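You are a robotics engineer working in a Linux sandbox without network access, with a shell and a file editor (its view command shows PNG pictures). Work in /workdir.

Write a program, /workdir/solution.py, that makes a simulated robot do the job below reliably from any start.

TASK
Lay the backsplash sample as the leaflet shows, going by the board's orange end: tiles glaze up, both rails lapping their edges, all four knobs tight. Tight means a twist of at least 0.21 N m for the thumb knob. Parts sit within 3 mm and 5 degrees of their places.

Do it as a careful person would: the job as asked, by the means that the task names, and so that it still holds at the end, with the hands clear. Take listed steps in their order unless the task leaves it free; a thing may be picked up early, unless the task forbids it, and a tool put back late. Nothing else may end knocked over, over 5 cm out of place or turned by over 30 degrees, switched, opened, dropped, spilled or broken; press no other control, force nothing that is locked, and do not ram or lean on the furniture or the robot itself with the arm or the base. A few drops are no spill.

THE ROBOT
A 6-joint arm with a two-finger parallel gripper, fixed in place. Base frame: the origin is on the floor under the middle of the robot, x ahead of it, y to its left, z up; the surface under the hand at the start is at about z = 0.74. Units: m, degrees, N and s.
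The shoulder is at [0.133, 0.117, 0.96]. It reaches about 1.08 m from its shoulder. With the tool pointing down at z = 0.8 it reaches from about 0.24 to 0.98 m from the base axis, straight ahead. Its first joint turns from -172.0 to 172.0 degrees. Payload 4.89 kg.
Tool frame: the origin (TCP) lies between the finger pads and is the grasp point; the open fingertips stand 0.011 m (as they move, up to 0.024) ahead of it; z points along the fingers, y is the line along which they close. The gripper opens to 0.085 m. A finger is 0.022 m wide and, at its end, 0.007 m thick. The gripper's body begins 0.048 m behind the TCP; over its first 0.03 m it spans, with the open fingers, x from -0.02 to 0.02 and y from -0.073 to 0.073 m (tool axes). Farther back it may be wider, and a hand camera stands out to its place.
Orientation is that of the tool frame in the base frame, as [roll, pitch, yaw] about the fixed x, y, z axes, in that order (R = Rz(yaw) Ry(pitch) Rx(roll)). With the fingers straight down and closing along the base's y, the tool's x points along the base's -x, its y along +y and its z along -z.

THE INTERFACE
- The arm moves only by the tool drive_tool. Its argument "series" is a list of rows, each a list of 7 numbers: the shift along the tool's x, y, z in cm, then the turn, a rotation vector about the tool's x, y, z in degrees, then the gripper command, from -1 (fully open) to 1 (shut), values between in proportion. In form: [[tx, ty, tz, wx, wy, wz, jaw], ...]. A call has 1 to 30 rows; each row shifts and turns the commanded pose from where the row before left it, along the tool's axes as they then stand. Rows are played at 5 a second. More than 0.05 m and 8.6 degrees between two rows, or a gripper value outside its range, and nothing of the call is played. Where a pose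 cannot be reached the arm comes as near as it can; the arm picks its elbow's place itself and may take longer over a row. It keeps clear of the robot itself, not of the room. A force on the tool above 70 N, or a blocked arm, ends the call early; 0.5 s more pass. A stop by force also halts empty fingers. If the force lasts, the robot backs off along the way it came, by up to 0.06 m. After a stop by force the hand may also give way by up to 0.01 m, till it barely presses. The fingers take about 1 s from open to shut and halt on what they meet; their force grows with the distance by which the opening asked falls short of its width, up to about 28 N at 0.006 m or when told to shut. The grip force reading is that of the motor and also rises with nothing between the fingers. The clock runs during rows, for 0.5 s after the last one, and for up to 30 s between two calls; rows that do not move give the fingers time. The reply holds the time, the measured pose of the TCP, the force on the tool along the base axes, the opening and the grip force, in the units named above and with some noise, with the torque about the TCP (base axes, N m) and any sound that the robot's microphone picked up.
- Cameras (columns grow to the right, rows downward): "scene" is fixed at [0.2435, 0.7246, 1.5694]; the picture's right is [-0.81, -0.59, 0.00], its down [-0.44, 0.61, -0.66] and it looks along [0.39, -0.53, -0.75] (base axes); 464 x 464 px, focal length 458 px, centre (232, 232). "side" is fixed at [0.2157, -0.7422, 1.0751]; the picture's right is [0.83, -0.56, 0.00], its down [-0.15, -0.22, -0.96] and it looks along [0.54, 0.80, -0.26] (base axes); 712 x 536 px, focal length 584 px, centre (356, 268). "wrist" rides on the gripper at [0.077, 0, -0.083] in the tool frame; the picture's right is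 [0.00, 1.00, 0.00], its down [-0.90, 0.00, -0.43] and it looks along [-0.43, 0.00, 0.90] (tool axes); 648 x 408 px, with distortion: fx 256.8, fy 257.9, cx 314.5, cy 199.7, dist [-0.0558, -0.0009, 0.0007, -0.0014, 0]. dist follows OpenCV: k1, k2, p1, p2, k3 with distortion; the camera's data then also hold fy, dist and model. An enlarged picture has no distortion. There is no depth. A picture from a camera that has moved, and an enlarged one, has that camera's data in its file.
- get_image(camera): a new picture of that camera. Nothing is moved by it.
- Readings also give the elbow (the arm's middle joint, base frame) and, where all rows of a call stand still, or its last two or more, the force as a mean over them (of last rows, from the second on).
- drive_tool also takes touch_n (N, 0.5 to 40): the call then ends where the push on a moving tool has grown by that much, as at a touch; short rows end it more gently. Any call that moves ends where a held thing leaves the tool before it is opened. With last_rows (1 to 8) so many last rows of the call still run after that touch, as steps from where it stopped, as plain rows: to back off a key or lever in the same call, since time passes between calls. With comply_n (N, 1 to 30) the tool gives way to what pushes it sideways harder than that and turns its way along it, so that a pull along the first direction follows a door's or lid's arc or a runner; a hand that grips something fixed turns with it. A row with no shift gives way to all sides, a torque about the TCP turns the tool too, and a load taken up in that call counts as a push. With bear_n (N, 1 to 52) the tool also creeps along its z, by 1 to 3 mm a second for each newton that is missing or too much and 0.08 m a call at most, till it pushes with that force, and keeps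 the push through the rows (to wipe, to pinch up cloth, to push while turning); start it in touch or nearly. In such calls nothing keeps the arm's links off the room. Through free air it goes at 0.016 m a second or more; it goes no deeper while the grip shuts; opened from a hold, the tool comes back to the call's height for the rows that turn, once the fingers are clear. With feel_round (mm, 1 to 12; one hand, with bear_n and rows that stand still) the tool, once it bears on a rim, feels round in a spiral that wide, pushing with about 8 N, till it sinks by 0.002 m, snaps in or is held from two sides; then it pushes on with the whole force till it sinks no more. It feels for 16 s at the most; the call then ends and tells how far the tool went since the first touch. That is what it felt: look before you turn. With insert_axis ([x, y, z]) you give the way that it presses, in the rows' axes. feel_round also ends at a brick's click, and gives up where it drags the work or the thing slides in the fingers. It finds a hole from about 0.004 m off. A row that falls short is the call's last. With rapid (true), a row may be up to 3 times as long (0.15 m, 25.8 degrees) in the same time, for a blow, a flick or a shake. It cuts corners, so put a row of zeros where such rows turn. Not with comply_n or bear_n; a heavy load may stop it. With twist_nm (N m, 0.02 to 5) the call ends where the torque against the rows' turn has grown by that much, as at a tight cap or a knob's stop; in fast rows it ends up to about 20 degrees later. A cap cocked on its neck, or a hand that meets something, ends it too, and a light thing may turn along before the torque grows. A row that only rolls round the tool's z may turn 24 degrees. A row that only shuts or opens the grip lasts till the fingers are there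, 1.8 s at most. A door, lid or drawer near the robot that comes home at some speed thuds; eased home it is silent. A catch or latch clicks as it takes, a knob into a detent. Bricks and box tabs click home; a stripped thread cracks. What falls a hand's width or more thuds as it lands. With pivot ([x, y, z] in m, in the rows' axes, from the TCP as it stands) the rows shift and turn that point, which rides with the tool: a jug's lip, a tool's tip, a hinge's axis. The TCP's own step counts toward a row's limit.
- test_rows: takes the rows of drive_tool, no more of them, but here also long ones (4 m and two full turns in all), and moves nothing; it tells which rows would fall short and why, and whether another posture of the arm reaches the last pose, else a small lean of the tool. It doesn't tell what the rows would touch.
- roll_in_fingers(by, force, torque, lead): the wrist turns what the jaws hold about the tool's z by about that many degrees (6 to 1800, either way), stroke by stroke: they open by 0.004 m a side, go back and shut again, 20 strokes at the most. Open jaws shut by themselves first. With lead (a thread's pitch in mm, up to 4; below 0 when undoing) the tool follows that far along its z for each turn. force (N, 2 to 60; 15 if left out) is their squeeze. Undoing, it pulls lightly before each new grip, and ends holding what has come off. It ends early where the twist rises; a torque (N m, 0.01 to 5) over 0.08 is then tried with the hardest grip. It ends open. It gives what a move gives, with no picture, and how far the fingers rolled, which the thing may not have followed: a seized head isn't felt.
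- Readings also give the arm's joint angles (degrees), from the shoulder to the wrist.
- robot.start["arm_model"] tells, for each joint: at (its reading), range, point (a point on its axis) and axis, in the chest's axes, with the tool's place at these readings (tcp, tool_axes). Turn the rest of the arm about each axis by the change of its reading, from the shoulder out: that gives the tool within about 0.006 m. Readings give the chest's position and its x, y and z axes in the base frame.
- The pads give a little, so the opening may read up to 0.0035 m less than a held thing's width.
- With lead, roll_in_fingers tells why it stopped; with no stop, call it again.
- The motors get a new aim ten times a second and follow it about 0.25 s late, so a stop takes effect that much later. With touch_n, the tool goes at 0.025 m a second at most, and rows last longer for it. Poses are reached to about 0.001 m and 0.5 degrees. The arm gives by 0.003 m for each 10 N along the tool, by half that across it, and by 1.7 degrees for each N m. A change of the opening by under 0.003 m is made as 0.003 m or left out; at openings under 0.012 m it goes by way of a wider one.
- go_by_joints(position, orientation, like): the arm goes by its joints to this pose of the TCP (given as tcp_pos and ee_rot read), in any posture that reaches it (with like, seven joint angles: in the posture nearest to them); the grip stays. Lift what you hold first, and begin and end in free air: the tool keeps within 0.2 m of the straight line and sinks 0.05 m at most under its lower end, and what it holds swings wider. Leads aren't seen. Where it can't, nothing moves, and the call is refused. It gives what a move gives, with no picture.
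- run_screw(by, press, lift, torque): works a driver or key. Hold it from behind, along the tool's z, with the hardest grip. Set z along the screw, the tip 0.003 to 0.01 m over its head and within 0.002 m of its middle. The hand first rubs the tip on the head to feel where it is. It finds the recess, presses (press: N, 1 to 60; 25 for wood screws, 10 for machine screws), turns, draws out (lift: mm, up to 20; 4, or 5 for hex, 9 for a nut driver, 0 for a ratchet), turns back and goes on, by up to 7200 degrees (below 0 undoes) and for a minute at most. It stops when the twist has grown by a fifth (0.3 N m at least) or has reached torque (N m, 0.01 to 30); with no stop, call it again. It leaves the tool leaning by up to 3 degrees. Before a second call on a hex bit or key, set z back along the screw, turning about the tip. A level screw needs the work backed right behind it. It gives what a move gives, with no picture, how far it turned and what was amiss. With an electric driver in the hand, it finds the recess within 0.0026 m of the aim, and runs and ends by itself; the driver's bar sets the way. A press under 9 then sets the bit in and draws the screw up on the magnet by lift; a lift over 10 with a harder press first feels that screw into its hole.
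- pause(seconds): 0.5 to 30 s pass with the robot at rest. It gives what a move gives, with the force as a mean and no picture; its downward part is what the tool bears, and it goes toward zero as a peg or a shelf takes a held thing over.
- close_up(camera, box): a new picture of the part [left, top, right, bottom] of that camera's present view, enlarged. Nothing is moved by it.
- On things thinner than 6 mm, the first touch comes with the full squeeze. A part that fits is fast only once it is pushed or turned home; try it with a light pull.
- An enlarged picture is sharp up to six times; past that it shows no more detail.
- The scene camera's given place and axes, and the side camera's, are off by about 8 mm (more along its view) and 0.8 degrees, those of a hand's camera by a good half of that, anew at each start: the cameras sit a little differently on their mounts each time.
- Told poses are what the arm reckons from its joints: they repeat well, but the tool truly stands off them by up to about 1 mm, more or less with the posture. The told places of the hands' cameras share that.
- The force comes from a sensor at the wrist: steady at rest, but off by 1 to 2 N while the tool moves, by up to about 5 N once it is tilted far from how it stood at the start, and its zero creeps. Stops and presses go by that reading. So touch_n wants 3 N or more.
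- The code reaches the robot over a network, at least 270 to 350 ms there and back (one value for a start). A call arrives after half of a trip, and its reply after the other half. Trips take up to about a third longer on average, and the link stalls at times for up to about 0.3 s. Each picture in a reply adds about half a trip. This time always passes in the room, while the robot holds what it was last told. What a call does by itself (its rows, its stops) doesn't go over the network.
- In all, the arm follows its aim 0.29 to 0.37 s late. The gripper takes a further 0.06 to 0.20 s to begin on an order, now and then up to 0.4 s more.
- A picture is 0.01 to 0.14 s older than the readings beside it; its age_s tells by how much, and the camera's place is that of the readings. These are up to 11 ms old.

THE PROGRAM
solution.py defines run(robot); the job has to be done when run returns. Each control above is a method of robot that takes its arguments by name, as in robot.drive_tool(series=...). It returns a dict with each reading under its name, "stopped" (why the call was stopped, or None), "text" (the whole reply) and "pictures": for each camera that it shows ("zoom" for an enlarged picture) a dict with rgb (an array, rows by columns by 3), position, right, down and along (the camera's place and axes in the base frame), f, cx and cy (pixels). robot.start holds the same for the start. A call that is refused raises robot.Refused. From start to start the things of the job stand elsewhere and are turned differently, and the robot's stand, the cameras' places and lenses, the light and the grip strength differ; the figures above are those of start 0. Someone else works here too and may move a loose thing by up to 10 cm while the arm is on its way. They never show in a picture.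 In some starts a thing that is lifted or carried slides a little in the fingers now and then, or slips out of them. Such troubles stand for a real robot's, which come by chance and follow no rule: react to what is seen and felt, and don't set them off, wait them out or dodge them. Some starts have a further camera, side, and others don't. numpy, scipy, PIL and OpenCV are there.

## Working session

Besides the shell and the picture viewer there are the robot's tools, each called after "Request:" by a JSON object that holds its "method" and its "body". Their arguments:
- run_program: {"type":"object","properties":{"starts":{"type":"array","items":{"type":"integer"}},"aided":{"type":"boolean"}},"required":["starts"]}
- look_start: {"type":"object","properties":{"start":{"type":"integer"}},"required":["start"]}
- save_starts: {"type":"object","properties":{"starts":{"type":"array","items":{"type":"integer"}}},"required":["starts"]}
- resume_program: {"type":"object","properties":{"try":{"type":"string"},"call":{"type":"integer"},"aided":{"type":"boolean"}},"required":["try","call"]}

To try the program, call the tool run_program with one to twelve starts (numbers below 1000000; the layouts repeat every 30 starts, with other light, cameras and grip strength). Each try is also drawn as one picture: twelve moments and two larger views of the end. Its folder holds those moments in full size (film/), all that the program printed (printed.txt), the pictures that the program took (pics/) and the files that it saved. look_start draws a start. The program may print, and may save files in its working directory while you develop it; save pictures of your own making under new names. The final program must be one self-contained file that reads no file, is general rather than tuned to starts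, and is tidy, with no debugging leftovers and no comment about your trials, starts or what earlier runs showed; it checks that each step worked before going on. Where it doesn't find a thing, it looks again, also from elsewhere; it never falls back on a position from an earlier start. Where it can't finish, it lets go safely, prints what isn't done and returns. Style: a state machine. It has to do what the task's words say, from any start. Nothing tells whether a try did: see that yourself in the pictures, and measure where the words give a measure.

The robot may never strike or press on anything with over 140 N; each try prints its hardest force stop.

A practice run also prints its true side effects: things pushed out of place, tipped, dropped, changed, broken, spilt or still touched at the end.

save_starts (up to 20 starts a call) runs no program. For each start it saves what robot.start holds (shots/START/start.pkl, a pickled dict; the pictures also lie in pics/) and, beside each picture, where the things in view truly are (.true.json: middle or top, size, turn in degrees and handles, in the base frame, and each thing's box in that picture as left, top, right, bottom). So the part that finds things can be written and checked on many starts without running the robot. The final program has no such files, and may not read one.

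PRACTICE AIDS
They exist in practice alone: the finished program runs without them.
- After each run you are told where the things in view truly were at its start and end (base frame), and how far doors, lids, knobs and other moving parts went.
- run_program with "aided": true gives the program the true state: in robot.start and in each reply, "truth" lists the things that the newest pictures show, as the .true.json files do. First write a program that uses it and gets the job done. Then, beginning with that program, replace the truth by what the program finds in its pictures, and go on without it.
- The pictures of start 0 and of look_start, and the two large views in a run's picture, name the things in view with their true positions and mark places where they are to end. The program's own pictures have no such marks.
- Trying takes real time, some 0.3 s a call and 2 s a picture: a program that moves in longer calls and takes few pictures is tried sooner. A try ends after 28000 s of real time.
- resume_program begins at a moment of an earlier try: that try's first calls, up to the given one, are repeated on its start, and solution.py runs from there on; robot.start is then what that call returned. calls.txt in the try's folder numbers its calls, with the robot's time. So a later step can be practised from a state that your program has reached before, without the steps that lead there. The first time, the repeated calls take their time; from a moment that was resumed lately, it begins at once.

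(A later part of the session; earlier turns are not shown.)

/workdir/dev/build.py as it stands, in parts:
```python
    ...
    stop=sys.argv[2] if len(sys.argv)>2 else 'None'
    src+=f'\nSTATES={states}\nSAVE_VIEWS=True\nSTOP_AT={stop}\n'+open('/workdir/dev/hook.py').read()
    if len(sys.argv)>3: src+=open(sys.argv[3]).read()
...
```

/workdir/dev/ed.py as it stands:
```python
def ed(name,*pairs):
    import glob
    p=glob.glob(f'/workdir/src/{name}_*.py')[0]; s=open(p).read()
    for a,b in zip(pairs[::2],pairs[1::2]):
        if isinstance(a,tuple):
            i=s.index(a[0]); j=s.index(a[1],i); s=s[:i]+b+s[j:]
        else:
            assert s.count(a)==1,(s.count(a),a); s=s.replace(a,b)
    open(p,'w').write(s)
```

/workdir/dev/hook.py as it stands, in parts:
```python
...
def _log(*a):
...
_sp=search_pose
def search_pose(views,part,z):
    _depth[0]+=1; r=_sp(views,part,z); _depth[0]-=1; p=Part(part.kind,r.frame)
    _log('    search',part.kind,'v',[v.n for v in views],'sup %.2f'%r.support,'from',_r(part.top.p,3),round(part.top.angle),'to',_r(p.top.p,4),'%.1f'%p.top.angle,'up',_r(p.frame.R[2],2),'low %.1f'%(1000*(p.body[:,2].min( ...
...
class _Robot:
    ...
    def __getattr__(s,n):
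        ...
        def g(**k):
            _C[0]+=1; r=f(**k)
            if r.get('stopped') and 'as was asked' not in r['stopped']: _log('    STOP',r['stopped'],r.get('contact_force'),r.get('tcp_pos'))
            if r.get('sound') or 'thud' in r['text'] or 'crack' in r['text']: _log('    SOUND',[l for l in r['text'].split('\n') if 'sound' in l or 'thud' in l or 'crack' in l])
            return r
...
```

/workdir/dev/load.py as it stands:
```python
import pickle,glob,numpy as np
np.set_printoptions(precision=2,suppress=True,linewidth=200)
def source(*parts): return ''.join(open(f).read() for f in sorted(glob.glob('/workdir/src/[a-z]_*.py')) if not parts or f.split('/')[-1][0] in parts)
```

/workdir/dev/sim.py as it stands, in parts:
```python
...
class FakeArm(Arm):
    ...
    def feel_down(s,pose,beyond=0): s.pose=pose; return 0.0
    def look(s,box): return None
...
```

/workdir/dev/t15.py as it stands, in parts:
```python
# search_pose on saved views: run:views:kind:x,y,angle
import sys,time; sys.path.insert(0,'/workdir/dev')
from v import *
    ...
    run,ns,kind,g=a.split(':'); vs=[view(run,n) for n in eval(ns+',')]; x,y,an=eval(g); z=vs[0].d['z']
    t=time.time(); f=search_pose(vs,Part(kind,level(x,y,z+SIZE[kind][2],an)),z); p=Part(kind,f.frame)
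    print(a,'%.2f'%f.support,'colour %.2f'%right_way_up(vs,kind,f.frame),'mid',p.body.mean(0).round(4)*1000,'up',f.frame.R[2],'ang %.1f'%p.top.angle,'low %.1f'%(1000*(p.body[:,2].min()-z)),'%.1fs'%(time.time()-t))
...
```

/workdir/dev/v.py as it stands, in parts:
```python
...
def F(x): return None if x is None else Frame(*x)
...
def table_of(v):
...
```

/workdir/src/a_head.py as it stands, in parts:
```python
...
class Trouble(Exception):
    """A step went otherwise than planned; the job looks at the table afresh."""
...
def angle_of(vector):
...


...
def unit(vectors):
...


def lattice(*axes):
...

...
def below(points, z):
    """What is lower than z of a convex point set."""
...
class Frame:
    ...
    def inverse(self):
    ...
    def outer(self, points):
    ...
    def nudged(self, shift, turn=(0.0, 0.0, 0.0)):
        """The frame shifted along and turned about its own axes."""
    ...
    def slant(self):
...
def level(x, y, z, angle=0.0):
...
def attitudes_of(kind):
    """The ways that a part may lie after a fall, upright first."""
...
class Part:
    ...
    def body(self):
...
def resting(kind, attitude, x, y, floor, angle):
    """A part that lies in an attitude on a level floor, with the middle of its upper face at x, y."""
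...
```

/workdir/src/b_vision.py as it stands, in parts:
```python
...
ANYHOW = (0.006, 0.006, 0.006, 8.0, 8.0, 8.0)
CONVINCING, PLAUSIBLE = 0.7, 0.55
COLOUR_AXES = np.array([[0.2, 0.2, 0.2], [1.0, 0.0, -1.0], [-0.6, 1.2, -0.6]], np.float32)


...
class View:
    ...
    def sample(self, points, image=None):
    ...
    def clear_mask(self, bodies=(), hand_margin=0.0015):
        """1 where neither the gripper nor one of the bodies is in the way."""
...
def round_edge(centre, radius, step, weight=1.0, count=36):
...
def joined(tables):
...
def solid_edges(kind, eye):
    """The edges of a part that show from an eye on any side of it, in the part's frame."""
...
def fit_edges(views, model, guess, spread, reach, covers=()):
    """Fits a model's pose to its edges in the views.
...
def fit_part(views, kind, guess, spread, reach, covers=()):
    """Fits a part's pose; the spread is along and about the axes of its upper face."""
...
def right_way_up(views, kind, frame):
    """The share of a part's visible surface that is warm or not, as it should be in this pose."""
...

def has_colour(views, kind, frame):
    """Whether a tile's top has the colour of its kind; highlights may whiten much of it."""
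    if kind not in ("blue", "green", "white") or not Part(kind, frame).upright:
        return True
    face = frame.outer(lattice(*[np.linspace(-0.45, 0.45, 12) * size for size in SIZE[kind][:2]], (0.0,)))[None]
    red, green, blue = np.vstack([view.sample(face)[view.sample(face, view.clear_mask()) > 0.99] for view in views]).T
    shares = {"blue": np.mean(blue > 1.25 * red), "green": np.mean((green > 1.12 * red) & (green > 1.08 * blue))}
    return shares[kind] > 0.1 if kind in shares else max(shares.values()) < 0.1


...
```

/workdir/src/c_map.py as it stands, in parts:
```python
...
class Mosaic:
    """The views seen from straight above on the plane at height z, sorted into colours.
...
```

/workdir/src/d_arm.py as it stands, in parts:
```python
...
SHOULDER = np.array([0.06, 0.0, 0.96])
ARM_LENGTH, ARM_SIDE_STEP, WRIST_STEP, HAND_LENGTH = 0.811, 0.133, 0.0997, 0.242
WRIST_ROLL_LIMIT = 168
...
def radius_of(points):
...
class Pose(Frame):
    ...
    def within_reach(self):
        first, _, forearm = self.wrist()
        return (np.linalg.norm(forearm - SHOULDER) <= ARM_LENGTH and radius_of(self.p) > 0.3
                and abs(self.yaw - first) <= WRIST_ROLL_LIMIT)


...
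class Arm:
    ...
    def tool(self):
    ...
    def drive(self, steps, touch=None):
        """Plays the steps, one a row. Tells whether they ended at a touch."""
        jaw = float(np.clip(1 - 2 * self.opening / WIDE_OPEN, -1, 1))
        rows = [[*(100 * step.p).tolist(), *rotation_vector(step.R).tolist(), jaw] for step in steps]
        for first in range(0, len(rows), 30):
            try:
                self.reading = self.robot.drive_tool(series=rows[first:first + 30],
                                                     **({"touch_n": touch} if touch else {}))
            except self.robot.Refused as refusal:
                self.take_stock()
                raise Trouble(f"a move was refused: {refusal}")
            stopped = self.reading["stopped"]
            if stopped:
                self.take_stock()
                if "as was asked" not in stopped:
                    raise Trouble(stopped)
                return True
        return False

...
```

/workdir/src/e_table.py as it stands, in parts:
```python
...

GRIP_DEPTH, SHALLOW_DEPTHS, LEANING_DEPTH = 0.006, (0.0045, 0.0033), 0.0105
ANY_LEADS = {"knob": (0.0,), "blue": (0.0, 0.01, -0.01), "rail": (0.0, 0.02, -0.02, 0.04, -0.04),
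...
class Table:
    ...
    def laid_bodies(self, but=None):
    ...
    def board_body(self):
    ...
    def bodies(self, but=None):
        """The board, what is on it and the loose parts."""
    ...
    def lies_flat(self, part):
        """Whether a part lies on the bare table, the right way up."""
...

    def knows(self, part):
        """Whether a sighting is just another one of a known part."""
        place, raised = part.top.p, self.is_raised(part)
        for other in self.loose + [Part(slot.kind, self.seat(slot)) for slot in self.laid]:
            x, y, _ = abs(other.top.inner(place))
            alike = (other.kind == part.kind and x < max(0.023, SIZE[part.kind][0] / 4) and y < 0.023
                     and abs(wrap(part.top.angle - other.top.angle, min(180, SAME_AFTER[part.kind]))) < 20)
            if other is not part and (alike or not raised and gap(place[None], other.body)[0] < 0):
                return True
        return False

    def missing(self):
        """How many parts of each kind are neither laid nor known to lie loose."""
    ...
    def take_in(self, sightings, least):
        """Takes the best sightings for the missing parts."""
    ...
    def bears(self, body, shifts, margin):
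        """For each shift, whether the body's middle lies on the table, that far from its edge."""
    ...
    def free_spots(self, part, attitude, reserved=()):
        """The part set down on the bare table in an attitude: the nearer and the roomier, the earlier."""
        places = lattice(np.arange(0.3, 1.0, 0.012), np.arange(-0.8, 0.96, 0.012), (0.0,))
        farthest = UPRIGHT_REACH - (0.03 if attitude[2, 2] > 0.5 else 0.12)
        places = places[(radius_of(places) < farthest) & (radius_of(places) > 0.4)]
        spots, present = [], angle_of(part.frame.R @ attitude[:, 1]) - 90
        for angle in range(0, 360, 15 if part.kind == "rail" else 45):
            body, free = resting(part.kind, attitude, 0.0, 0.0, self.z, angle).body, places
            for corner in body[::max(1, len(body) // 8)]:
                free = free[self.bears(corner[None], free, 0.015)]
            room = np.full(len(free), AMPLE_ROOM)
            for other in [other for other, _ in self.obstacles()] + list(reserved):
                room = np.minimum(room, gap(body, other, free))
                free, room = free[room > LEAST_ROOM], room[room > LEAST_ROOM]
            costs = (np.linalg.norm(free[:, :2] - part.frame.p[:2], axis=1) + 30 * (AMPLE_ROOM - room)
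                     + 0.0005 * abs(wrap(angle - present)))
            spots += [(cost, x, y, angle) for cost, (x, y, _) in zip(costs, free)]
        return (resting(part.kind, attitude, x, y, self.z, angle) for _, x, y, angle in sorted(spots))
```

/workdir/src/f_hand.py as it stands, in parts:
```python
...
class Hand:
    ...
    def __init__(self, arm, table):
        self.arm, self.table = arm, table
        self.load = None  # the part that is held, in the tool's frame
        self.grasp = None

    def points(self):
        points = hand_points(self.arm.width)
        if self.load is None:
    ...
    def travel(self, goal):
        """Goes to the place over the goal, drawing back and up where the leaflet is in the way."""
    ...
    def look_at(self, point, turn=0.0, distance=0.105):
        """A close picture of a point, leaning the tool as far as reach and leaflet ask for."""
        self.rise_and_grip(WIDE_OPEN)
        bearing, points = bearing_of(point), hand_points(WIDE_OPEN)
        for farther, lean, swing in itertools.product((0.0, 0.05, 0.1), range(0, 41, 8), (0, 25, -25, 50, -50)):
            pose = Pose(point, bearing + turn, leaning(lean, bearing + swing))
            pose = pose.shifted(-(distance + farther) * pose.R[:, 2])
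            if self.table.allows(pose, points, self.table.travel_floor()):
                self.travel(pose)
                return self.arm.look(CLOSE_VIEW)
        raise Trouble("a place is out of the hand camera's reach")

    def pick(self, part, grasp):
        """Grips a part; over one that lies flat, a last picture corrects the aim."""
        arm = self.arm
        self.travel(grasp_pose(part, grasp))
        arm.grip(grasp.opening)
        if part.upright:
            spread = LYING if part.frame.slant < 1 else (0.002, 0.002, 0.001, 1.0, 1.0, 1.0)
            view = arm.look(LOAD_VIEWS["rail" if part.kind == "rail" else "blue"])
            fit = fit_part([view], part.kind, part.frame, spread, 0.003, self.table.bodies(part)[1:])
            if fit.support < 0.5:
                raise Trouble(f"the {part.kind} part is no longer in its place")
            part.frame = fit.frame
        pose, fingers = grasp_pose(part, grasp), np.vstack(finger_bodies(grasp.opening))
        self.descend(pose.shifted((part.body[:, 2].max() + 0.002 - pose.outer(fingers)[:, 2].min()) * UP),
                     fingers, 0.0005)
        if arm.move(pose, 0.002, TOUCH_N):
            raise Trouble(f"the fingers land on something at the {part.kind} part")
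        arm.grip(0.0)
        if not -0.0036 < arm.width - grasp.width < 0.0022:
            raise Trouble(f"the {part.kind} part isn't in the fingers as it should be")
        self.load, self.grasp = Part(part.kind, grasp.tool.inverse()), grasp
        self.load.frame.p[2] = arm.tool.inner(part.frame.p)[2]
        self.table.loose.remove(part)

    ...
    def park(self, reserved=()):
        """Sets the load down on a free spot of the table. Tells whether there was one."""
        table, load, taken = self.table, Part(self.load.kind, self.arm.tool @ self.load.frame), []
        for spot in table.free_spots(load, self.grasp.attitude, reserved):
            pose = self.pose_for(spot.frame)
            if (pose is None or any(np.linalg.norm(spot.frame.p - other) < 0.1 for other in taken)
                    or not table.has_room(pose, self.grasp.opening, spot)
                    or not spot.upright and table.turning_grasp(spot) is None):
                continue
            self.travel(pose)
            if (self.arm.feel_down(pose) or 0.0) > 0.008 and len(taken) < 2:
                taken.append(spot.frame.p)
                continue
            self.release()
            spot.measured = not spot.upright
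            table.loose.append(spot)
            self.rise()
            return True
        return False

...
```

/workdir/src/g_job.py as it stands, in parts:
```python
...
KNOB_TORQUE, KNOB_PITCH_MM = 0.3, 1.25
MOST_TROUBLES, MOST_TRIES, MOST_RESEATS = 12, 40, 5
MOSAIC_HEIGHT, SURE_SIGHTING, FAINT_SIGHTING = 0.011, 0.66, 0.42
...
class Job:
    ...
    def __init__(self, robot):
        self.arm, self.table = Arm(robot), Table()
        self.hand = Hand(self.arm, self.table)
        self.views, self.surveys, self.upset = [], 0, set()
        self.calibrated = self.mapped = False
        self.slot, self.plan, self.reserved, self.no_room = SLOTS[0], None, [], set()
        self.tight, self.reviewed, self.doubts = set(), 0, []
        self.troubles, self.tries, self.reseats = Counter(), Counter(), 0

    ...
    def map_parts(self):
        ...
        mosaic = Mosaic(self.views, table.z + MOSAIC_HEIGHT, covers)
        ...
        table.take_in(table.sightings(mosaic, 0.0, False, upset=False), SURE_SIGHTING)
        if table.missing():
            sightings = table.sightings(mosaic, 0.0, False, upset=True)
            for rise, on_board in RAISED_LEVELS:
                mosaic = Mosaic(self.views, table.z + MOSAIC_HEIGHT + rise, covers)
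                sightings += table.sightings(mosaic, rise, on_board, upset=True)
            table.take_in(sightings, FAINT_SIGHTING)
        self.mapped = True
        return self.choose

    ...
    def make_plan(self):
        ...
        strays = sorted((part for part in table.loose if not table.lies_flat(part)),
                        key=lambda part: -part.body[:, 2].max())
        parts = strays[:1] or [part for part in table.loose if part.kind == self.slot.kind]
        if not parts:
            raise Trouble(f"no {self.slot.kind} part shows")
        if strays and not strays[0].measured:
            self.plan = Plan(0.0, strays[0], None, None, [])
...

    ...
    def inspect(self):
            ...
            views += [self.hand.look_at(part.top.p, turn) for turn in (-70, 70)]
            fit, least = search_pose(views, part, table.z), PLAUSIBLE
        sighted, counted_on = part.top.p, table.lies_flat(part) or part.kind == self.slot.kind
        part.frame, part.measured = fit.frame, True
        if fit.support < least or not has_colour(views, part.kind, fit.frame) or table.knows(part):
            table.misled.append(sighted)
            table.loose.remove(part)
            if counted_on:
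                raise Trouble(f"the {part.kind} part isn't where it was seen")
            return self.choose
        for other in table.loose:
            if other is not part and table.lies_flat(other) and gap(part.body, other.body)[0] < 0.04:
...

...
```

```bash
cd /workdir && cat > /tmp/e1.py <<'E'
import sys; sys.path.insert(0,'/workdir/dev')
from ed import ed
ed('b',
'CONVINCING, PLAUSIBLE = 0.7, 0.55\n','''CONVINCING, PLAUSIBLE = 0.7, 0.55
SEEMS_HIGHER = {"blue": 0.0015, "green": 0.0011, "white": 0.0005, "knob": 0.0006}  # in a fit with free height
''',
('def search_pose(','def has_colour('),
'''def search_pose(views, part, table):
    """The best fit near a roughly known place, with the part on any face, at any height and slant."""
    kind, place, best = part.kind, part.top, Fit(part.frame, 0.0)
    tilts = [np.zeros(3)] + [side * min(20, 2 / size) * axis for side in (1, -1)
                             for size, axis in zip(SIZE[kind], np.eye(3)[1::-1]) if size > 0.04]

    def fitted(frames, reaches):
        fits = [fit_edges(views, lambda eye: solid_edges(kind, eye), frame, ANYHOW, reach)
                for frame in frames for reach in reaches]
        return sorted((fit for fit in fits if table.admits(Part(kind, fit.frame))), key=lambda fit: -fit.support)

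    for attitude in attitudes_of(kind):
        turns = range(0, 360, {"rail": 180, "knob": 360 if attitude[2, 2] else 45}.get(kind, 360))
        guesses = [(resting(kind, attitude, *place.p[:2], table.z + rise, place.angle + turn), tilt)
                   for turn, rise, tilt in itertools.product(turns, np.arange(0, 0.05, 0.011), tilts)]
        rough = fitted([guess.top.nudged(np.zeros(3), tilt) @ guess.top.inverse() @ guess.frame
                        for guess, tilt in guesses], (0.009,))
        for frame, support in fitted([fit.frame for fit in rough[:6]], (0.003, 0.006)):
            best = max(best, Fit(frame, support * right_way_up(views, kind, frame)), key=lambda fit: fit.support)
    return Fit(refined(views, Part(kind, best.frame), table.z), best.support)


def refined(views, part, table_z):
    """A closer fit of a part's pose; one that is all but at rest on the table is set on it."""
    kind = part.kind
    if kind == "knob":
        part = Part(kind, part.frame.nudged(np.zeros(3), angle_of(part.frame.R[2]) * UP))
    part = Part(kind, fit_part(views, kind, part.frame, ANYHOW, 0.002).frame)
    part.frame.p[2] -= SEEMS_HIGHER.get(kind, 0.0) * part.upright
    at_rest = resting(kind, part.attitude, *part.top.p[:2], table_z, part.top.angle)
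    if part.top.p[2] - at_rest.top.p[2] < 0.0035:
        return fit_part(views, kind, at_rest.frame, LYING, 0.003).frame
    return part.frame


''')
ed('d',
'''            stopped = self.reading["stopped"]
''','''            stopped = self.reading["stopped"] or next((key for key in self.reading if "out of reach" in key), None)
''',
'''        return (np.linalg.norm(forearm - SHOULDER) <= ARM_LENGTH and radius_of(self.p) > 0.3
''','''        return (ARM_FOLDED <= np.linalg.norm(forearm - SHOULDER) <= ARM_LENGTH and radius_of(self.p) > 0.3
''',
'ARM_LENGTH, ARM_SIDE_STEP, WRIST_STEP, HAND_LENGTH = 0.811, 0.133, 0.0997, 0.242','ARM_FOLDED, ARM_LENGTH, ARM_SIDE_STEP, WRIST_STEP, HAND_LENGTH = 0.21, 0.811, 0.133, 0.0997, 0.242')
ed('e',
'GRIP_DEPTH, SHALLOW_DEPTHS, LEANING_DEPTH = 0.006, (0.0045, 0.0033), 0.0105','GRIP_DEPTH, SHALLOW_DEPTHS, LEANING_DEPTH = 0.006, (0.0045, 0.0036), 0.0105',
'''    def knows(self, part):''','''    def admits(self, part):
        """Whether a part can lie like this, without being sunk into the table or the board."""
        low = below(part.body, self.board.p[2] - 0.004)
        return not len(low) or low[:, 2].min() > self.z - 0.004 and gap(low, self.board_body())[0] > -0.004

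    def knows(self, part):''',
'''            for corner in body[::max(1, len(body) // 8)]:
                free = free[self.bears(corner[None], free, 0.015)]
''','''            for corner in body[::max(1, len(body) // 8)]:
                free = free[self.bears(corner[None], free, 0.015 if part.kind == "rail" else 0.035)]
''')
ed('f',
'''        self.grasp = None

''','''        self.grasp = None
        self.shunned = []  # spots where the load couldn't be set down

''',
'''            spread = LYING if part.frame.slant < 1 else (0.002, 0.002, 0.001, 1.0, 1.0, 1.0)
            view = arm.look(LOAD_VIEWS["rail" if part.kind == "rail" else "blue"])
            fit = fit_part([view], part.kind, part.frame, spread, 0.003, self.table.bodies(part)[1:])
''','''            view = arm.look(LOAD_VIEWS["rail" if part.kind == "rail" else "blue"])
            covers = self.table.bodies(part)[1:] if self.table.lies_flat(part) else []
            fit = fit_part([view], part.kind, part.frame, LYING, 0.003, covers)
''',
'"""Grips a part; over one that lies flat, a last picture corrects the aim."""','"""Grips a part; over an upright one, a last picture corrects the aim."""',
'''        self.load, self.grasp = Part(part.kind, grasp.tool.inverse()), grasp
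''','''        self.load, self.grasp, self.shunned = Part(part.kind, grasp.tool.inverse()), grasp, []
''',
'''        table, load, taken = self.table, Part(self.load.kind, self.arm.tool @ self.load.frame), []
''','''        table, load = self.table, Part(self.load.kind, self.arm.tool @ self.load.frame)
''',
'for other in taken)','for other in self.shunned)',
'''            self.travel(pose)
            if (self.arm.feel_down(pose) or 0.0) > 0.008 and len(taken) < 2:
                taken.append(spot.frame.p)
                continue
''','''            self.shunned.append(spot.frame.p)
            self.travel(pose)
            if (self.arm.feel_down(pose) or 0.0) > 0.008 and len(self.shunned) < 3:
                continue
''')
ed('g',
'MOST_TROUBLES, MOST_TRIES, MOST_RESEATS = 12, 40, 5','MOST_TROUBLES, MOST_TRIES, MOST_RESEATS = 14, 70, 5',
'self.views, self.surveys, self.upset = [], 0, set()','self.views, self.surveys, self.sightings, self.upset = [], 0, [], set()',
'''        if table.missing():
            sightings = table.sightings(mosaic, 0.0, False, upset=True)
            for rise, on_board in RAISED_LEVELS:
                mosaic = Mosaic(self.views, table.z + MOSAIC_HEIGHT + rise, covers)
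                sightings += table.sightings(mosaic, rise, on_board, upset=True)
            table.take_in(sightings, FAINT_SIGHTING)
        self.mapped = True
''','''        self.sightings = table.sightings(mosaic, 0.0, False, upset=True)
        for rise, on_board in RAISED_LEVELS if table.missing() else []:
            mosaic = Mosaic(self.views, table.z + MOSAIC_HEIGHT + rise, covers)
            self.sightings += table.sightings(mosaic, rise, on_board, upset=True)
        table.take_in(self.sightings, FAINT_SIGHTING)
        self.mapped = True
''',
'''                        key=lambda part: -part.body[:, 2].max())
''','''                        key=lambda part: (part.measured, -part.body[:, 2].max()))
''',
'''        if not parts:
            raise''','''        if not parts:
            table.misled = []
            raise''',
'search_pose(views, part, table.z)','search_pose(views, part, table)',
'''        sighted, counted_on = part.top.p, table.lies_flat(part) or part.kind == self.slot.kind
        part.frame, part.measured = fit.frame, True
        if fit.support < least or not has_colour(views, part.kind, fit.frame) or table.knows(part):
            table.misled.append(sighted)
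            table.loose.remove(part)
            if counted_on:
                raise Trouble(f"the {part.kind} part isn't where it was seen")
            return self.choose
''','''        sighted, stray = part.top.p, not table.lies_flat(part)
        self.sightings = [(score, other) for score, other in self.sightings
                          if other.kind != part.kind or np.linalg.norm((other.top.p - sighted)[:2]) > 0.012]
        part.frame, part.measured = fit.frame, True
        if fit.support < least or not has_colour(views, part.kind, fit.frame) or table.knows(part):
            table.misled.append(sighted)
            table.loose.remove(part)
            if not stray:
                raise Trouble(f"the {part.kind} part isn't where it was seen")
            table.take_in(self.sightings, FAINT_SIGHTING)
            return self.choose
''')
E
python /tmp/e1.py && sed -i 's/^def search_pose(views,part,z):/def search_pose(views,part,T):/; s/r=_sp(views,part,z); _depth\[0\]-=1;/r=_sp(views,part,T); z=T.z; _depth[0]-=1;/' dev/hook.py && python - <<'E'
s=open('/workdir/dev/hook.py').read()
s=s.replace("            if r.get('sound')","            for key in r:\n                if 'out of reach' in key: _log('    SHORT',r[key],r.get('tcp_pos'),r.get('ee_rot'))\n            if r.get('sound')")
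open('/workdir/dev/hook.py','w').write(s)
s=open('/workdir/dev/t15.py').read()
s=s.replace("level(x,y,z+SIZE[kind][2],an)),z)","level(x,y,z+SIZE[kind][2],an)),table_of(vs[0]))")
open('/workdir/dev/t15.py','w').write(s)
E
grep -n "search" runs/017_start110/log.txt | grep "265"; grep -n search runs/017_start104/log.txt | grep "86,"; grep -n search runs/017_start106/log.txt | egrep "140,|66,"; grep -n search runs/017_start107/log.txt | egrep "339,|326,"
```

```text
102:  409.5     search liner v [58, 59, 60] sup 0.85 from [0.532, 0.028, 0.756] 88 to [0.5332, 0.0265, 0.7526] 87.1 up [-0.0, 0.0, -1.0] low -0.0
610: 2081.1     search white v [265, 266, 267] sup 0.00 from [0.671, -0.269, 0.753] 1 to [0.6706, -0.2663, 0.7526] 5.0 up [-0.0, 0.0, -1.0] low -0.0
192:  668.2     search green v [86, 87, 88] sup 0.00 from [0.516, 0.336, 0.753] 43 to [0.5177, 0.336, 0.7526] 43.4 up [-0.0, -0.0, -1.0] low -0.0
293: 1033.0     search green v [131, 132, 133] sup 0.74 from [0.528, 0.064, 0.753] 0 to [0.5286, 0.0643, 0.7526] 0.2 up [0.0, 0.0, 1.0] low 0.0
132:  525.8     search blue v [66, 67, 68] sup 0.82 from [0.812, 0.3, 0.753] 5 to [0.8105, 0.2993, 0.7555] 6.1 up [-0.0, 0.01, 1.0] low 2.2
327: 1182.1     search rail v [140, 141, 142, 143] sup 0.78 from [0.56, 0.118, 0.797] 93 to [0.5612, 0.1154, 0.7687] -89.7 up [0.0, -0.66, -0.75] low 0.4
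349: 1298.2     search rail v [154, 155, 156, 157] sup 0.72 from [0.568, 0.112, 0.78] 90 to [0.5612, 0.1152, 0.768] -89.7 up [0.0, -0.66, -0.75] low -0.2
393: 1530.4     search rail v [182, 183, 184, 185] sup 0.76 from [0.568, 0.116, 0.78] 89 to [0.5614, 0.1148, 0.7678] -89.7 up [0.0, -0.66, -0.75] low -0.2
879: 2961.6     search knob v [326, 327, 328] sup 0.75 from [0.484, -0.036, 0.77] 153 to [0.4819, -0.0338, 0.7525] 30.2 up [0.0, 0.0, -1.0] low 0.0
905: 3078.0     search knob v [339, 340, 341] sup 0.61 from [0.634, 0.202, 0.793] 93 to [0.64, 0.1955, 0.7837] 96.3 up [0.87, -0.01, 0.49] low 12.1
```

```bash
cd /workdir && python - <<'E'
import sys; sys.path.insert(0,'/workdir/dev')
from ed import ed
ed('e','if score > least and part.kind in self.missing() and not self.knows(part):','if score > least and part.kind in self.missing() and part not in self.loose and not self.knows(part):')
E
python dev/t15.py 017_start110:265,266,267:white:0.671,-0.269,1 017_start104:86,87,88:green:0.516,0.336,43 017_start106:140,141,142,143:rail:0.56,0.118,93 017_start107:339,340,341:knob:0.634,0.202,93 017_start107:326,327,328:knob:0.484,-0.036,153
```

```text
017_start110:265,266,267:white:0.671,-0.269,1 0.79 colour 1.00 mid [ 670.7 -266.5  746.1] up [ 0. -0.  1.] ang 4.9 low 0.0 3.6s
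017_start104:86,87,88:green:0.516,0.336,43 0.72 colour 1.00 mid [517.8 335.9 746.1] up [ 0. -0.  1.] ang 43.3 low 0.0 4.3s
017_start106:140,141,142,143:rail:0.56,0.118,93 0.64 colour 0.95 mid [568.  125.4 775.1] up [-0.   -0.28 -0.96] ang 90.4 low 21.6 7.6s
017_start107:339,340,341:knob:0.634,0.202,93 0.59 colour 0.83 mid [638.  203.8 774.6] up [0.97 0.01 0.23] ang -93.1 low 17.8 2.4s
017_start107:326,327,328:knob:0.484,-0.036,153 0.75 colour 0.88 mid [481.9 -33.8 749. ] up [-0.  0. -1.] ang 26.9 low 0.0 2.3s
```

View /tmp/m.png

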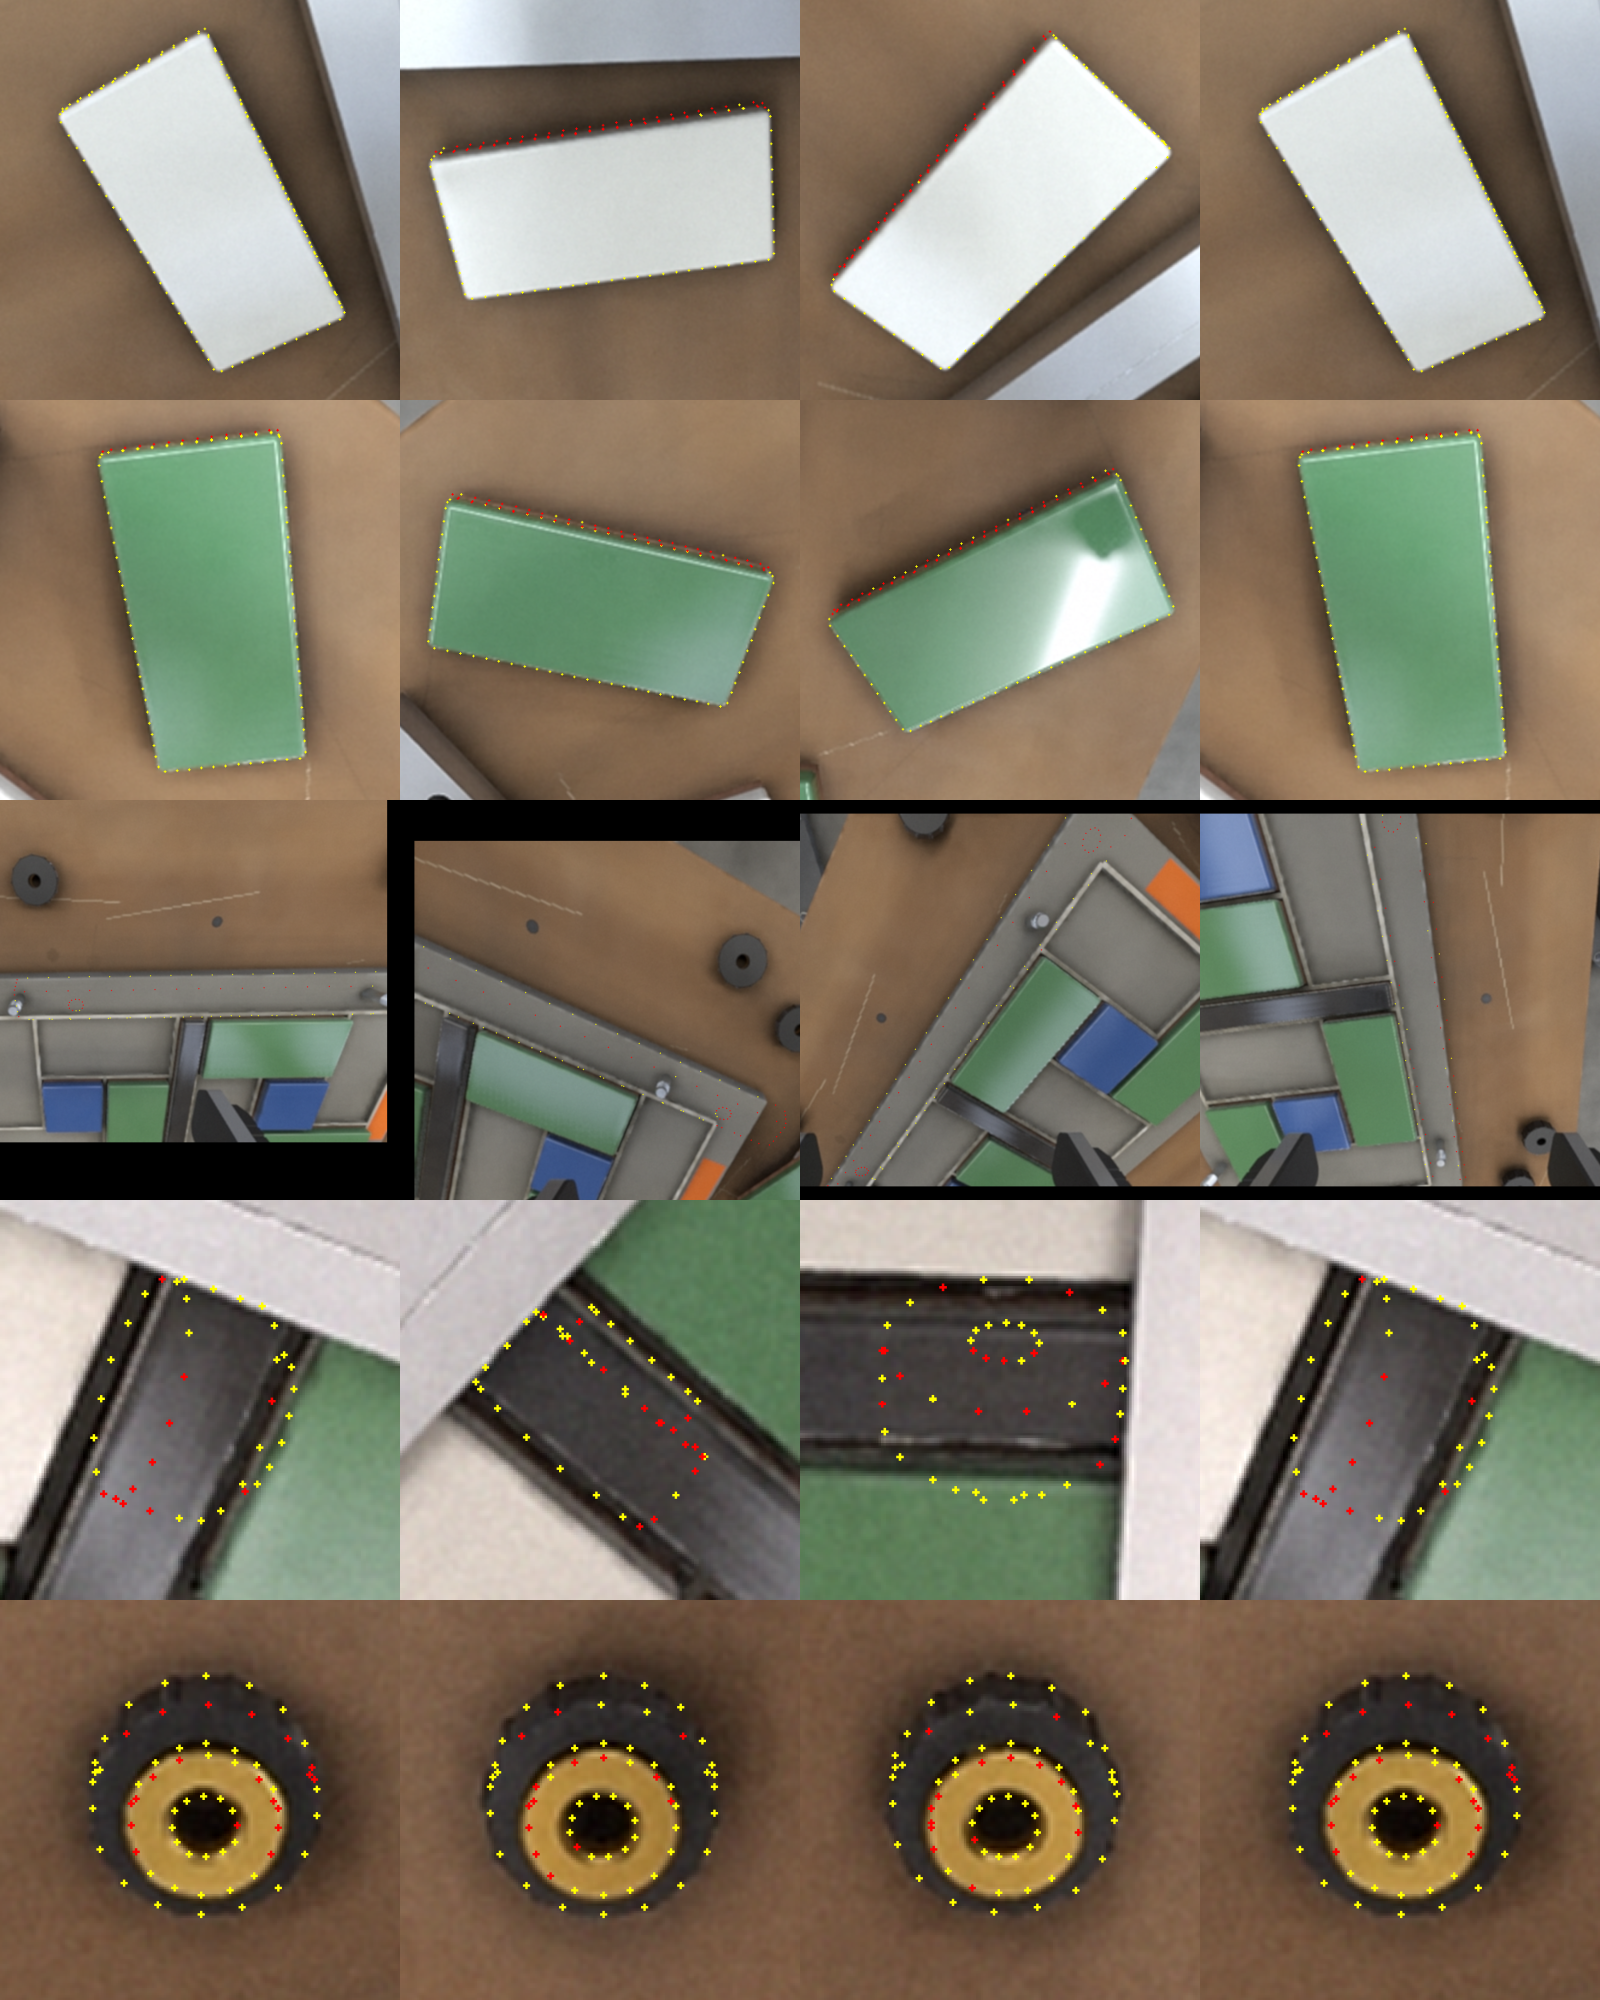

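```bash
cd /workdir && python - <<'E'
import sys; sys.path.insert(0,'/workdir/dev')
from ed import ed
ed('e',('    def admits(self','    def knows('),'''    def admits(self, part):
        """Whether a part can lie like this, without being sunk into the table, the board or a laid part."""
        for body in (self.board.outer(BOARD_BODY), *self.laid_bodies()):
            low = below(part.body, body[:, 2].max() - SUNK)
            if len(low) and gap(low, body)[0] < -SUNK:
                return False
        return part.body[:, 2].min() > self.z - SUNK

''','BLOCKER_COST = 0.3\n','BLOCKER_COST = 0.3\nSUNK = 0.004\n')
ed('b',('    holes, radius = {"rail"','def board_edges'),'''    holes, radius, weight = {"rail": (RAIL_HOLES, RAIL_HOLE_RADIUS, 0.4),
                             "knob": ([(0, 0)], KNOB_BORE_RADIUS, 0.1)}.get(kind, ([], 0, 0))
    z = 0.0 if eye[2] > 0 else -SIZE[kind][2]
    return joined(edges + [round_edge([x, y, z], radius, ANY_STEP, weight, 12) for x, y in holes
                           if abs(unit(eye - [x, y, z])[2]) > 0.4])


''')
E
cat > dev/t19.py <<'E'
# re-run all logged searches of some runs and compare
import sys,time; sys.path.insert(0,'/workdir/dev')
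from v import *
from multiprocessing import Pool
cases=[]
for d in sorted(sum((glob.glob('/workdir/runs/'+g) for g in sys.argv[1].split(',')),[])):
    for l in open(d+'/log.txt'):
        m=re.search(r'search (\w+) v (\[.*?\]) sup (\S+) from (\[.*?\]) (\S+) to (\[.*?\]) (\S+) up (\[.*?\]) low (\S+)',l)
        if m: cases.append((d.split('/')[-1],m[1],eval(m[2]),float(m[3]),eval(m[4]),float(m[5]),eval(m[6]),eval(m[8]),float(m[9])))
def one(c):
    run,kind,ns,sup,p0,a0,p1,up,low=c; vs=[view(run,n) for n in ns]; T=table_of(vs[0])
    part=min((q for q in T.loose if q.kind==kind),key=lambda q:np.linalg.norm(q.top.p-p0))
    f=search_pose(vs,part,T); p=Part(kind,f.frame); l=1000*(p.body[:,2].min()-T.z)
    same=np.linalg.norm(p.top.p-p1)<.003 and abs(p.frame.R[2,2]-up[2])<.1 and (f.support>.55)==(sup>.55)
    return same,kind,run,ns,'old %.2f'%sup,p1,up,low,'new %.2f'%f.support,p.top.p.round(4).tolist(),p.frame.R[2].round(2).tolist(),round(l,1),has_colour(vs,kind,f.frame)
with Pool() as P:
    R=P.map(one,cases,1)
for r in R:
    if not r[0] or float(r[8][4:])<.66: print(*r)
print(len(R))
E
OMP_NUM_THREADS=1 timeout 570 python dev/t19.py '016*,017*'
```

```text
False green 017_start104 [86, 87, 88] old 0.00 [0.5177, 0.336, 0.7526] [-0.0, -0.0, -1.0] -0.0 new 0.72 [0.5178, 0.3359, 0.7526] [0.0, -0.0, 1.0] 0.0 True
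False white 017_start104 [181, 182, 183] old 0.00 [0.7632, -0.1133, 0.7844] [0.0, 0.0, -1.0] 31.4 new 0.91 [0.7633, -0.1134, 0.7854] [0.01, 0.01, 1.0] 32.1 True
False rail 017_start105 [223, 224, 225, 226] old 0.85 [0.7295, 0.1256, 0.7893] [0.0, 0.0, 1.0] 31.5 new 0.70 [0.7252, 0.1291, 0.7901] [-0.0, 0.27, -0.96] 30.0 True
False rail 017_start106 [140, 141, 142, 143] old 0.78 [0.5612, 0.1154, 0.7687] [0.0, -0.66, -0.75] 0.4 new 0.61 [0.5652, 0.1084, 0.7847] [-0.0, -0.27, -0.96] 21.7 True
False rail 017_start106 [154, 155, 156, 157] old 0.72 [0.5612, 0.1152, 0.768] [0.0, -0.66, -0.75] -0.2 new 0.63 [0.5662, 0.1066, 0.7825] [-0.0, -0.29, -0.96] 19.5 True
False rail 017_start106 [168, 169, 170, 171] old 0.82 [0.5612, 0.0745, 0.7689] [0.0, -0.67, -0.74] 0.6 new 0.73 [0.5674, 0.083, 0.78] [0.0, -0.29, -0.96] 17.2 True
False rail 017_start106 [182, 183, 184, 185] old 0.76 [0.5614, 0.1148, 0.7678] [0.0, -0.66, -0.75] -0.2 new 0.64 [0.5661, 0.107, 0.7824] [0.01, -0.28, -0.96] 18.7 True
True rail 017_start106 [196, 197, 198, 199] old 0.72 [0.5662, 0.1069, 0.7826] [-0.0, -0.29, -0.96] 19.7 new 0.64 [0.5662, 0.1069, 0.7826] [-0.0, -0.29, -0.96] 19.7 True
False liner 017_start107 [28, 29, 30] old 0.78 [0.5287, 0.1586, 0.7535] [-0.0, 0.0, 1.0] 0.0 new 0.80 [0.5339, 0.1588, 0.7565] [0.0, -1.0, 0.0] -0.0 True
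False knob 017_start107 [339, 340, 341] old 0.61 [0.64, 0.1955, 0.7837] [0.87, -0.01, 0.49] 12.1 new 0.49 [0.6362, 0.1999, 0.7873] [0.15, -0.02, 0.99] 27.8 True
False knob 017_start107 [352, 353, 354] old 0.49 [0.5858, 0.2866, 0.7762] [0.95, -0.0, 0.31] 4.2 new 0.33 [0.5878, 0.2929, 0.8122] [1.0, 0.0, -0.04] 42.0 True
True knob 017_start107 [365, 366, 367] old 0.45 [0.7808, 0.0185, 0.79] [0.99, 0.0, -0.16] 19.4 new 0.45 [0.7808, 0.0185, 0.79] [0.99, 0.0, -0.16] 19.4 True
False knob 017_start107 [378, 379, 380] old 0.51 [0.5907, 0.0271, 0.77] [1.0, 0.0, 0.0] -0.0 new 0.44 [0.5905, 0.0265, 0.7842] [1.0, 0.01, 0.02] 14.0 True
False liner 017_start110 [61, 62, 63] old 0.00 [0.5278, 0.0402, 0.7526] [0.0, -0.0, 1.0] 0.0 new 0.77 [0.5278, 0.0402, 0.7526] [0.0, -0.0, 1.0] 0.0 True
False white 017_start110 [265, 266, 267] old 0.00 [0.6706, -0.2663, 0.7526] [-0.0, 0.0, -1.0] -0.0 new 0.79 [0.6707, -0.2665, 0.7526] [0.0, -0.0, 1.0] 0.0 True
False white 017_start110 [278, 279, 280] old 0.00 [0.6706, -0.2664, 0.7526] [-0.0, 0.0, -1.0] -0.0 new 0.81 [0.6707, -0.2666, 0.7526] [0.0, -0.0, 1.0] 0.0 True
False white 017_start110 [291, 292, 293] old 0.00 [0.6706, -0.2664, 0.7526] [-0.0, 0.0, -1.0] -0.0 new 0.80 [0.6707, -0.2666, 0.7526] [0.0, -0.0, 1.0] 0.0 True
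True knob 017_start113 [433, 434, 435] old 0.25 [0.9483, 0.7061, 0.795] [0.99, 0.01, -0.11] 26.1 new 0.25 [0.9483, 0.7061, 0.795] [0.99, 0.01, -0.11] 26.1 True
173
```

```bash
cd /workdir && grep -n -A14 "search liner v \[28" runs/017_start107/log.txt | cut -c1-200; python dev/t15.py 017_start107:28,29,30:liner:0.53,0.158,88 017_start105:223,224,225,226:rail:0.728,0.126,90; grep "v \[223" runs/017_start105/log.txt; cat > /tmp/b1.py <<'E'
import sys; sys.path.insert(0,'/workdir/dev')
from v import *
def wood(v):
    r,g,b=np.moveaxis(v.rgb,-1,0); w=(r-b>.25*r)&(abs(g-(r+b)/2)<.2*(r-b)); return np.median(v.rgb[w].sum(-1))
for d in sorted(glob.glob('/workdir/runs/01[3567]*')):
    run=d.split('/')[-1]; out=[]; bo=[]
    for l in open(d+'/log.txt'):
        m=re.search(r'fit best rail v (\[.*?\]) sup (\S+) .* at (\[.*?\]) (\S+)',l) or re.search(r'search rail v (\[.*?\]) sup (\S+) .* to (\[.*?\]) (\S+)',l)
        if m and float(m[2])>.7 and len(out)<16:
            f=level(*eval(m[3]),float(m[4]))
            for n in eval(m[1])[:2]:
                v=view(run,n); P=f.outer(lattice(np.linspace(-.16,.16,30),(-.006,0,.006),(0,)))[None]; ok=v.sample(P,v.clear_mask())>.99
                out.append(np.median(v.sample(P)[ok].sum(-1))/wood(v))
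    for n in (8,9):
        v=view(run,n); P=F(v.d['board']).outer(lattice(np.linspace(-.16,.16,30),(-.1,.1),(0,)))[None]; ok=v.sample(P,v.clear_mask())>.99
        bo.append(np.median(v.sample(P)[ok].sum(-1))/wood(v))
    print(run,'board',np.round(bo,2),'rail',np.round(out,2))
E
python /tmp/b1.py
```

```text
66:  282.1     search liner v [28, 29, 30] sup 0.78 from [0.528, 0.16, 0.753] 90 to [0.5287, 0.1586, 0.7535] 90.0 up [-0.0, 0.0, 1.0] low 0.0
67-  282.1     fit knob v [28, 29, 30] sup 0.92 d [-1.0, -0.67, -0.0] [-0.0, 0.0, 0.0] at [0.487, 0.2733, 0.7575] 0.0
68-  282.1     cpu 5.9
69-  282.1 choose 0 liner call 112
70-  282.1 make_plan 0 liner call 112
71-  282.1     plan liner [0.529, 0.159, 0.754] 0.004 [0.0, 0.0, 18.2] None []
72-  282.1 pick 0 liner call 112
73-  292.3     fit liner v [31] sup 1.00 d [0.15, -0.12, 0.0] [0.0, -0.0, 0.01] at [0.5288, 0.1587, 0.7535] 90.0
74-  296.9     settle [0.07, 0.03, -0.17] max 0.24
75-  300.8     picked liner [0.0, 0.0, 18.2] up [0.0, 0.0, 1.0] w 0.016 [0.0, 0.0, 18.7]
76-  300.8 align 0 liner call 119
77-  305.7     fit liner v [32] sup 0.89 d [-0.61, -0.31, 0.0] [-0.0, -0.0, 0.38] at [0.6962, 0.1985, 0.8091] -2.4
78-  305.7     fit board v [32] sup 0.99 d [-0.14, -0.12, -0.0] [0.0, 0.0, -0.05] at [0.6973, 0.1996, 0.7605] -93.0
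79-  312.0     settle [-0.24, -0.15, -0.18] max 0.33
80-  312.0     fit liner v [33] sup 0.65 d [-0.54, -0.81, -0.0] [-0.0, 0.0, -0.3] at [0.6965, 0.1986, 0.7796] -3.2
017_start107:28,29,30:liner:0.53,0.158,88 0.81 colour 0.97 mid [533.9 158.8 748.5] up [ 0. -1.  0.] ang 90.0 low -0.0 3.7s
017_start105:223,224,225,226:rail:0.728,0.126,90 0.26 colour 0.95 mid [720.4 131.5 820.9] up [-0.12  0.99  0.01] ang 83.1 low 44.2 5.6s
 1903.3     search rail v [223, 224, 225, 226] sup 0.85 from [0.728, 0.124, 0.791] -129 to [0.7295, 0.1256, 0.7893] -128.7 up [0.0, 0.0, 1.0] low 31.5
013_start61 board [1.28 1.3 ] rail [1.67 1.92 1.56 1.91 1.57 1.66 1.52 1.54 1.5  1.54 1.66 1.75]
013_start66 board [1.19 1.32] rail [1.46 1.87 1.45 1.58 1.47 1.59 1.47 1.58 1.47 1.59 1.47 1.61]
013_start69 board [1.2  1.31] rail [1.49 1.37 1.42 1.83 1.4  1.6 ]
013_start72 board [1.29 1.3 ] rail [1.58 1.79 1.66 1.46]
013_start79 board [1.18 1.33] rail [1.85 1.56]
013_start88 board [1.25 1.23] rail [1.74 1.42 1.46 1.71 1.44 1.67]
015_start100 board [1.26 1.34] rail [1.72 1.51 1.73 1.49 1.5  1.85 1.48 1.83]
015_start101 board [1.17 1.28] rail []
015_start103 board [1.2  1.33] rail []
015_start92 board [1.2  1.29] rail [1.48 1.75 1.73 1.45 1.39 1.67 1.41 1.71 1.49 1.83 1.39 1.61 1.6  1.37]
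015_start94 board [1.15 1.29] rail [1.41 1.7  1.4  1.72 1.63 1.43]
015_start98 board [1.24 1.3 ] rail []
016_start38 board [1.23 1.27] rail [1.56 1.77]
016_start43 board [1.21 1.3 ] rail []
017_start104 board [1.14 1.27] rail [1.62 1.35 1.42 1.72 1.58 1.27 1.62 1.25 2.19 2.2  1.62 1.35]
017_start105 board [1.16 1.3 ] rail [1.97 1.64 1.64 1.79 1.54 1.69 1.83 2.01 1.55 1.8  1.8  1.64 1.78 1.96]
017_start106 board [1.23 1.27] rail [1.18 1.12 1.19 1.14 1.22 1.14 1.19 1.12 1.11 1.04]
017_start107 board [1.28 1.26] rail [1.63 1.77 1.47 1.6  1.58 1.72 1.79 1.63 2.4  2.32 1.82 1.68]
017_start110 board [1.21 1.31] rail []
017_start113 board [1.2  1.36] rail [1.44 1.67 1.42 1.68 1.67 1.45 1.58 1.68 1.47 1.6 ]
```

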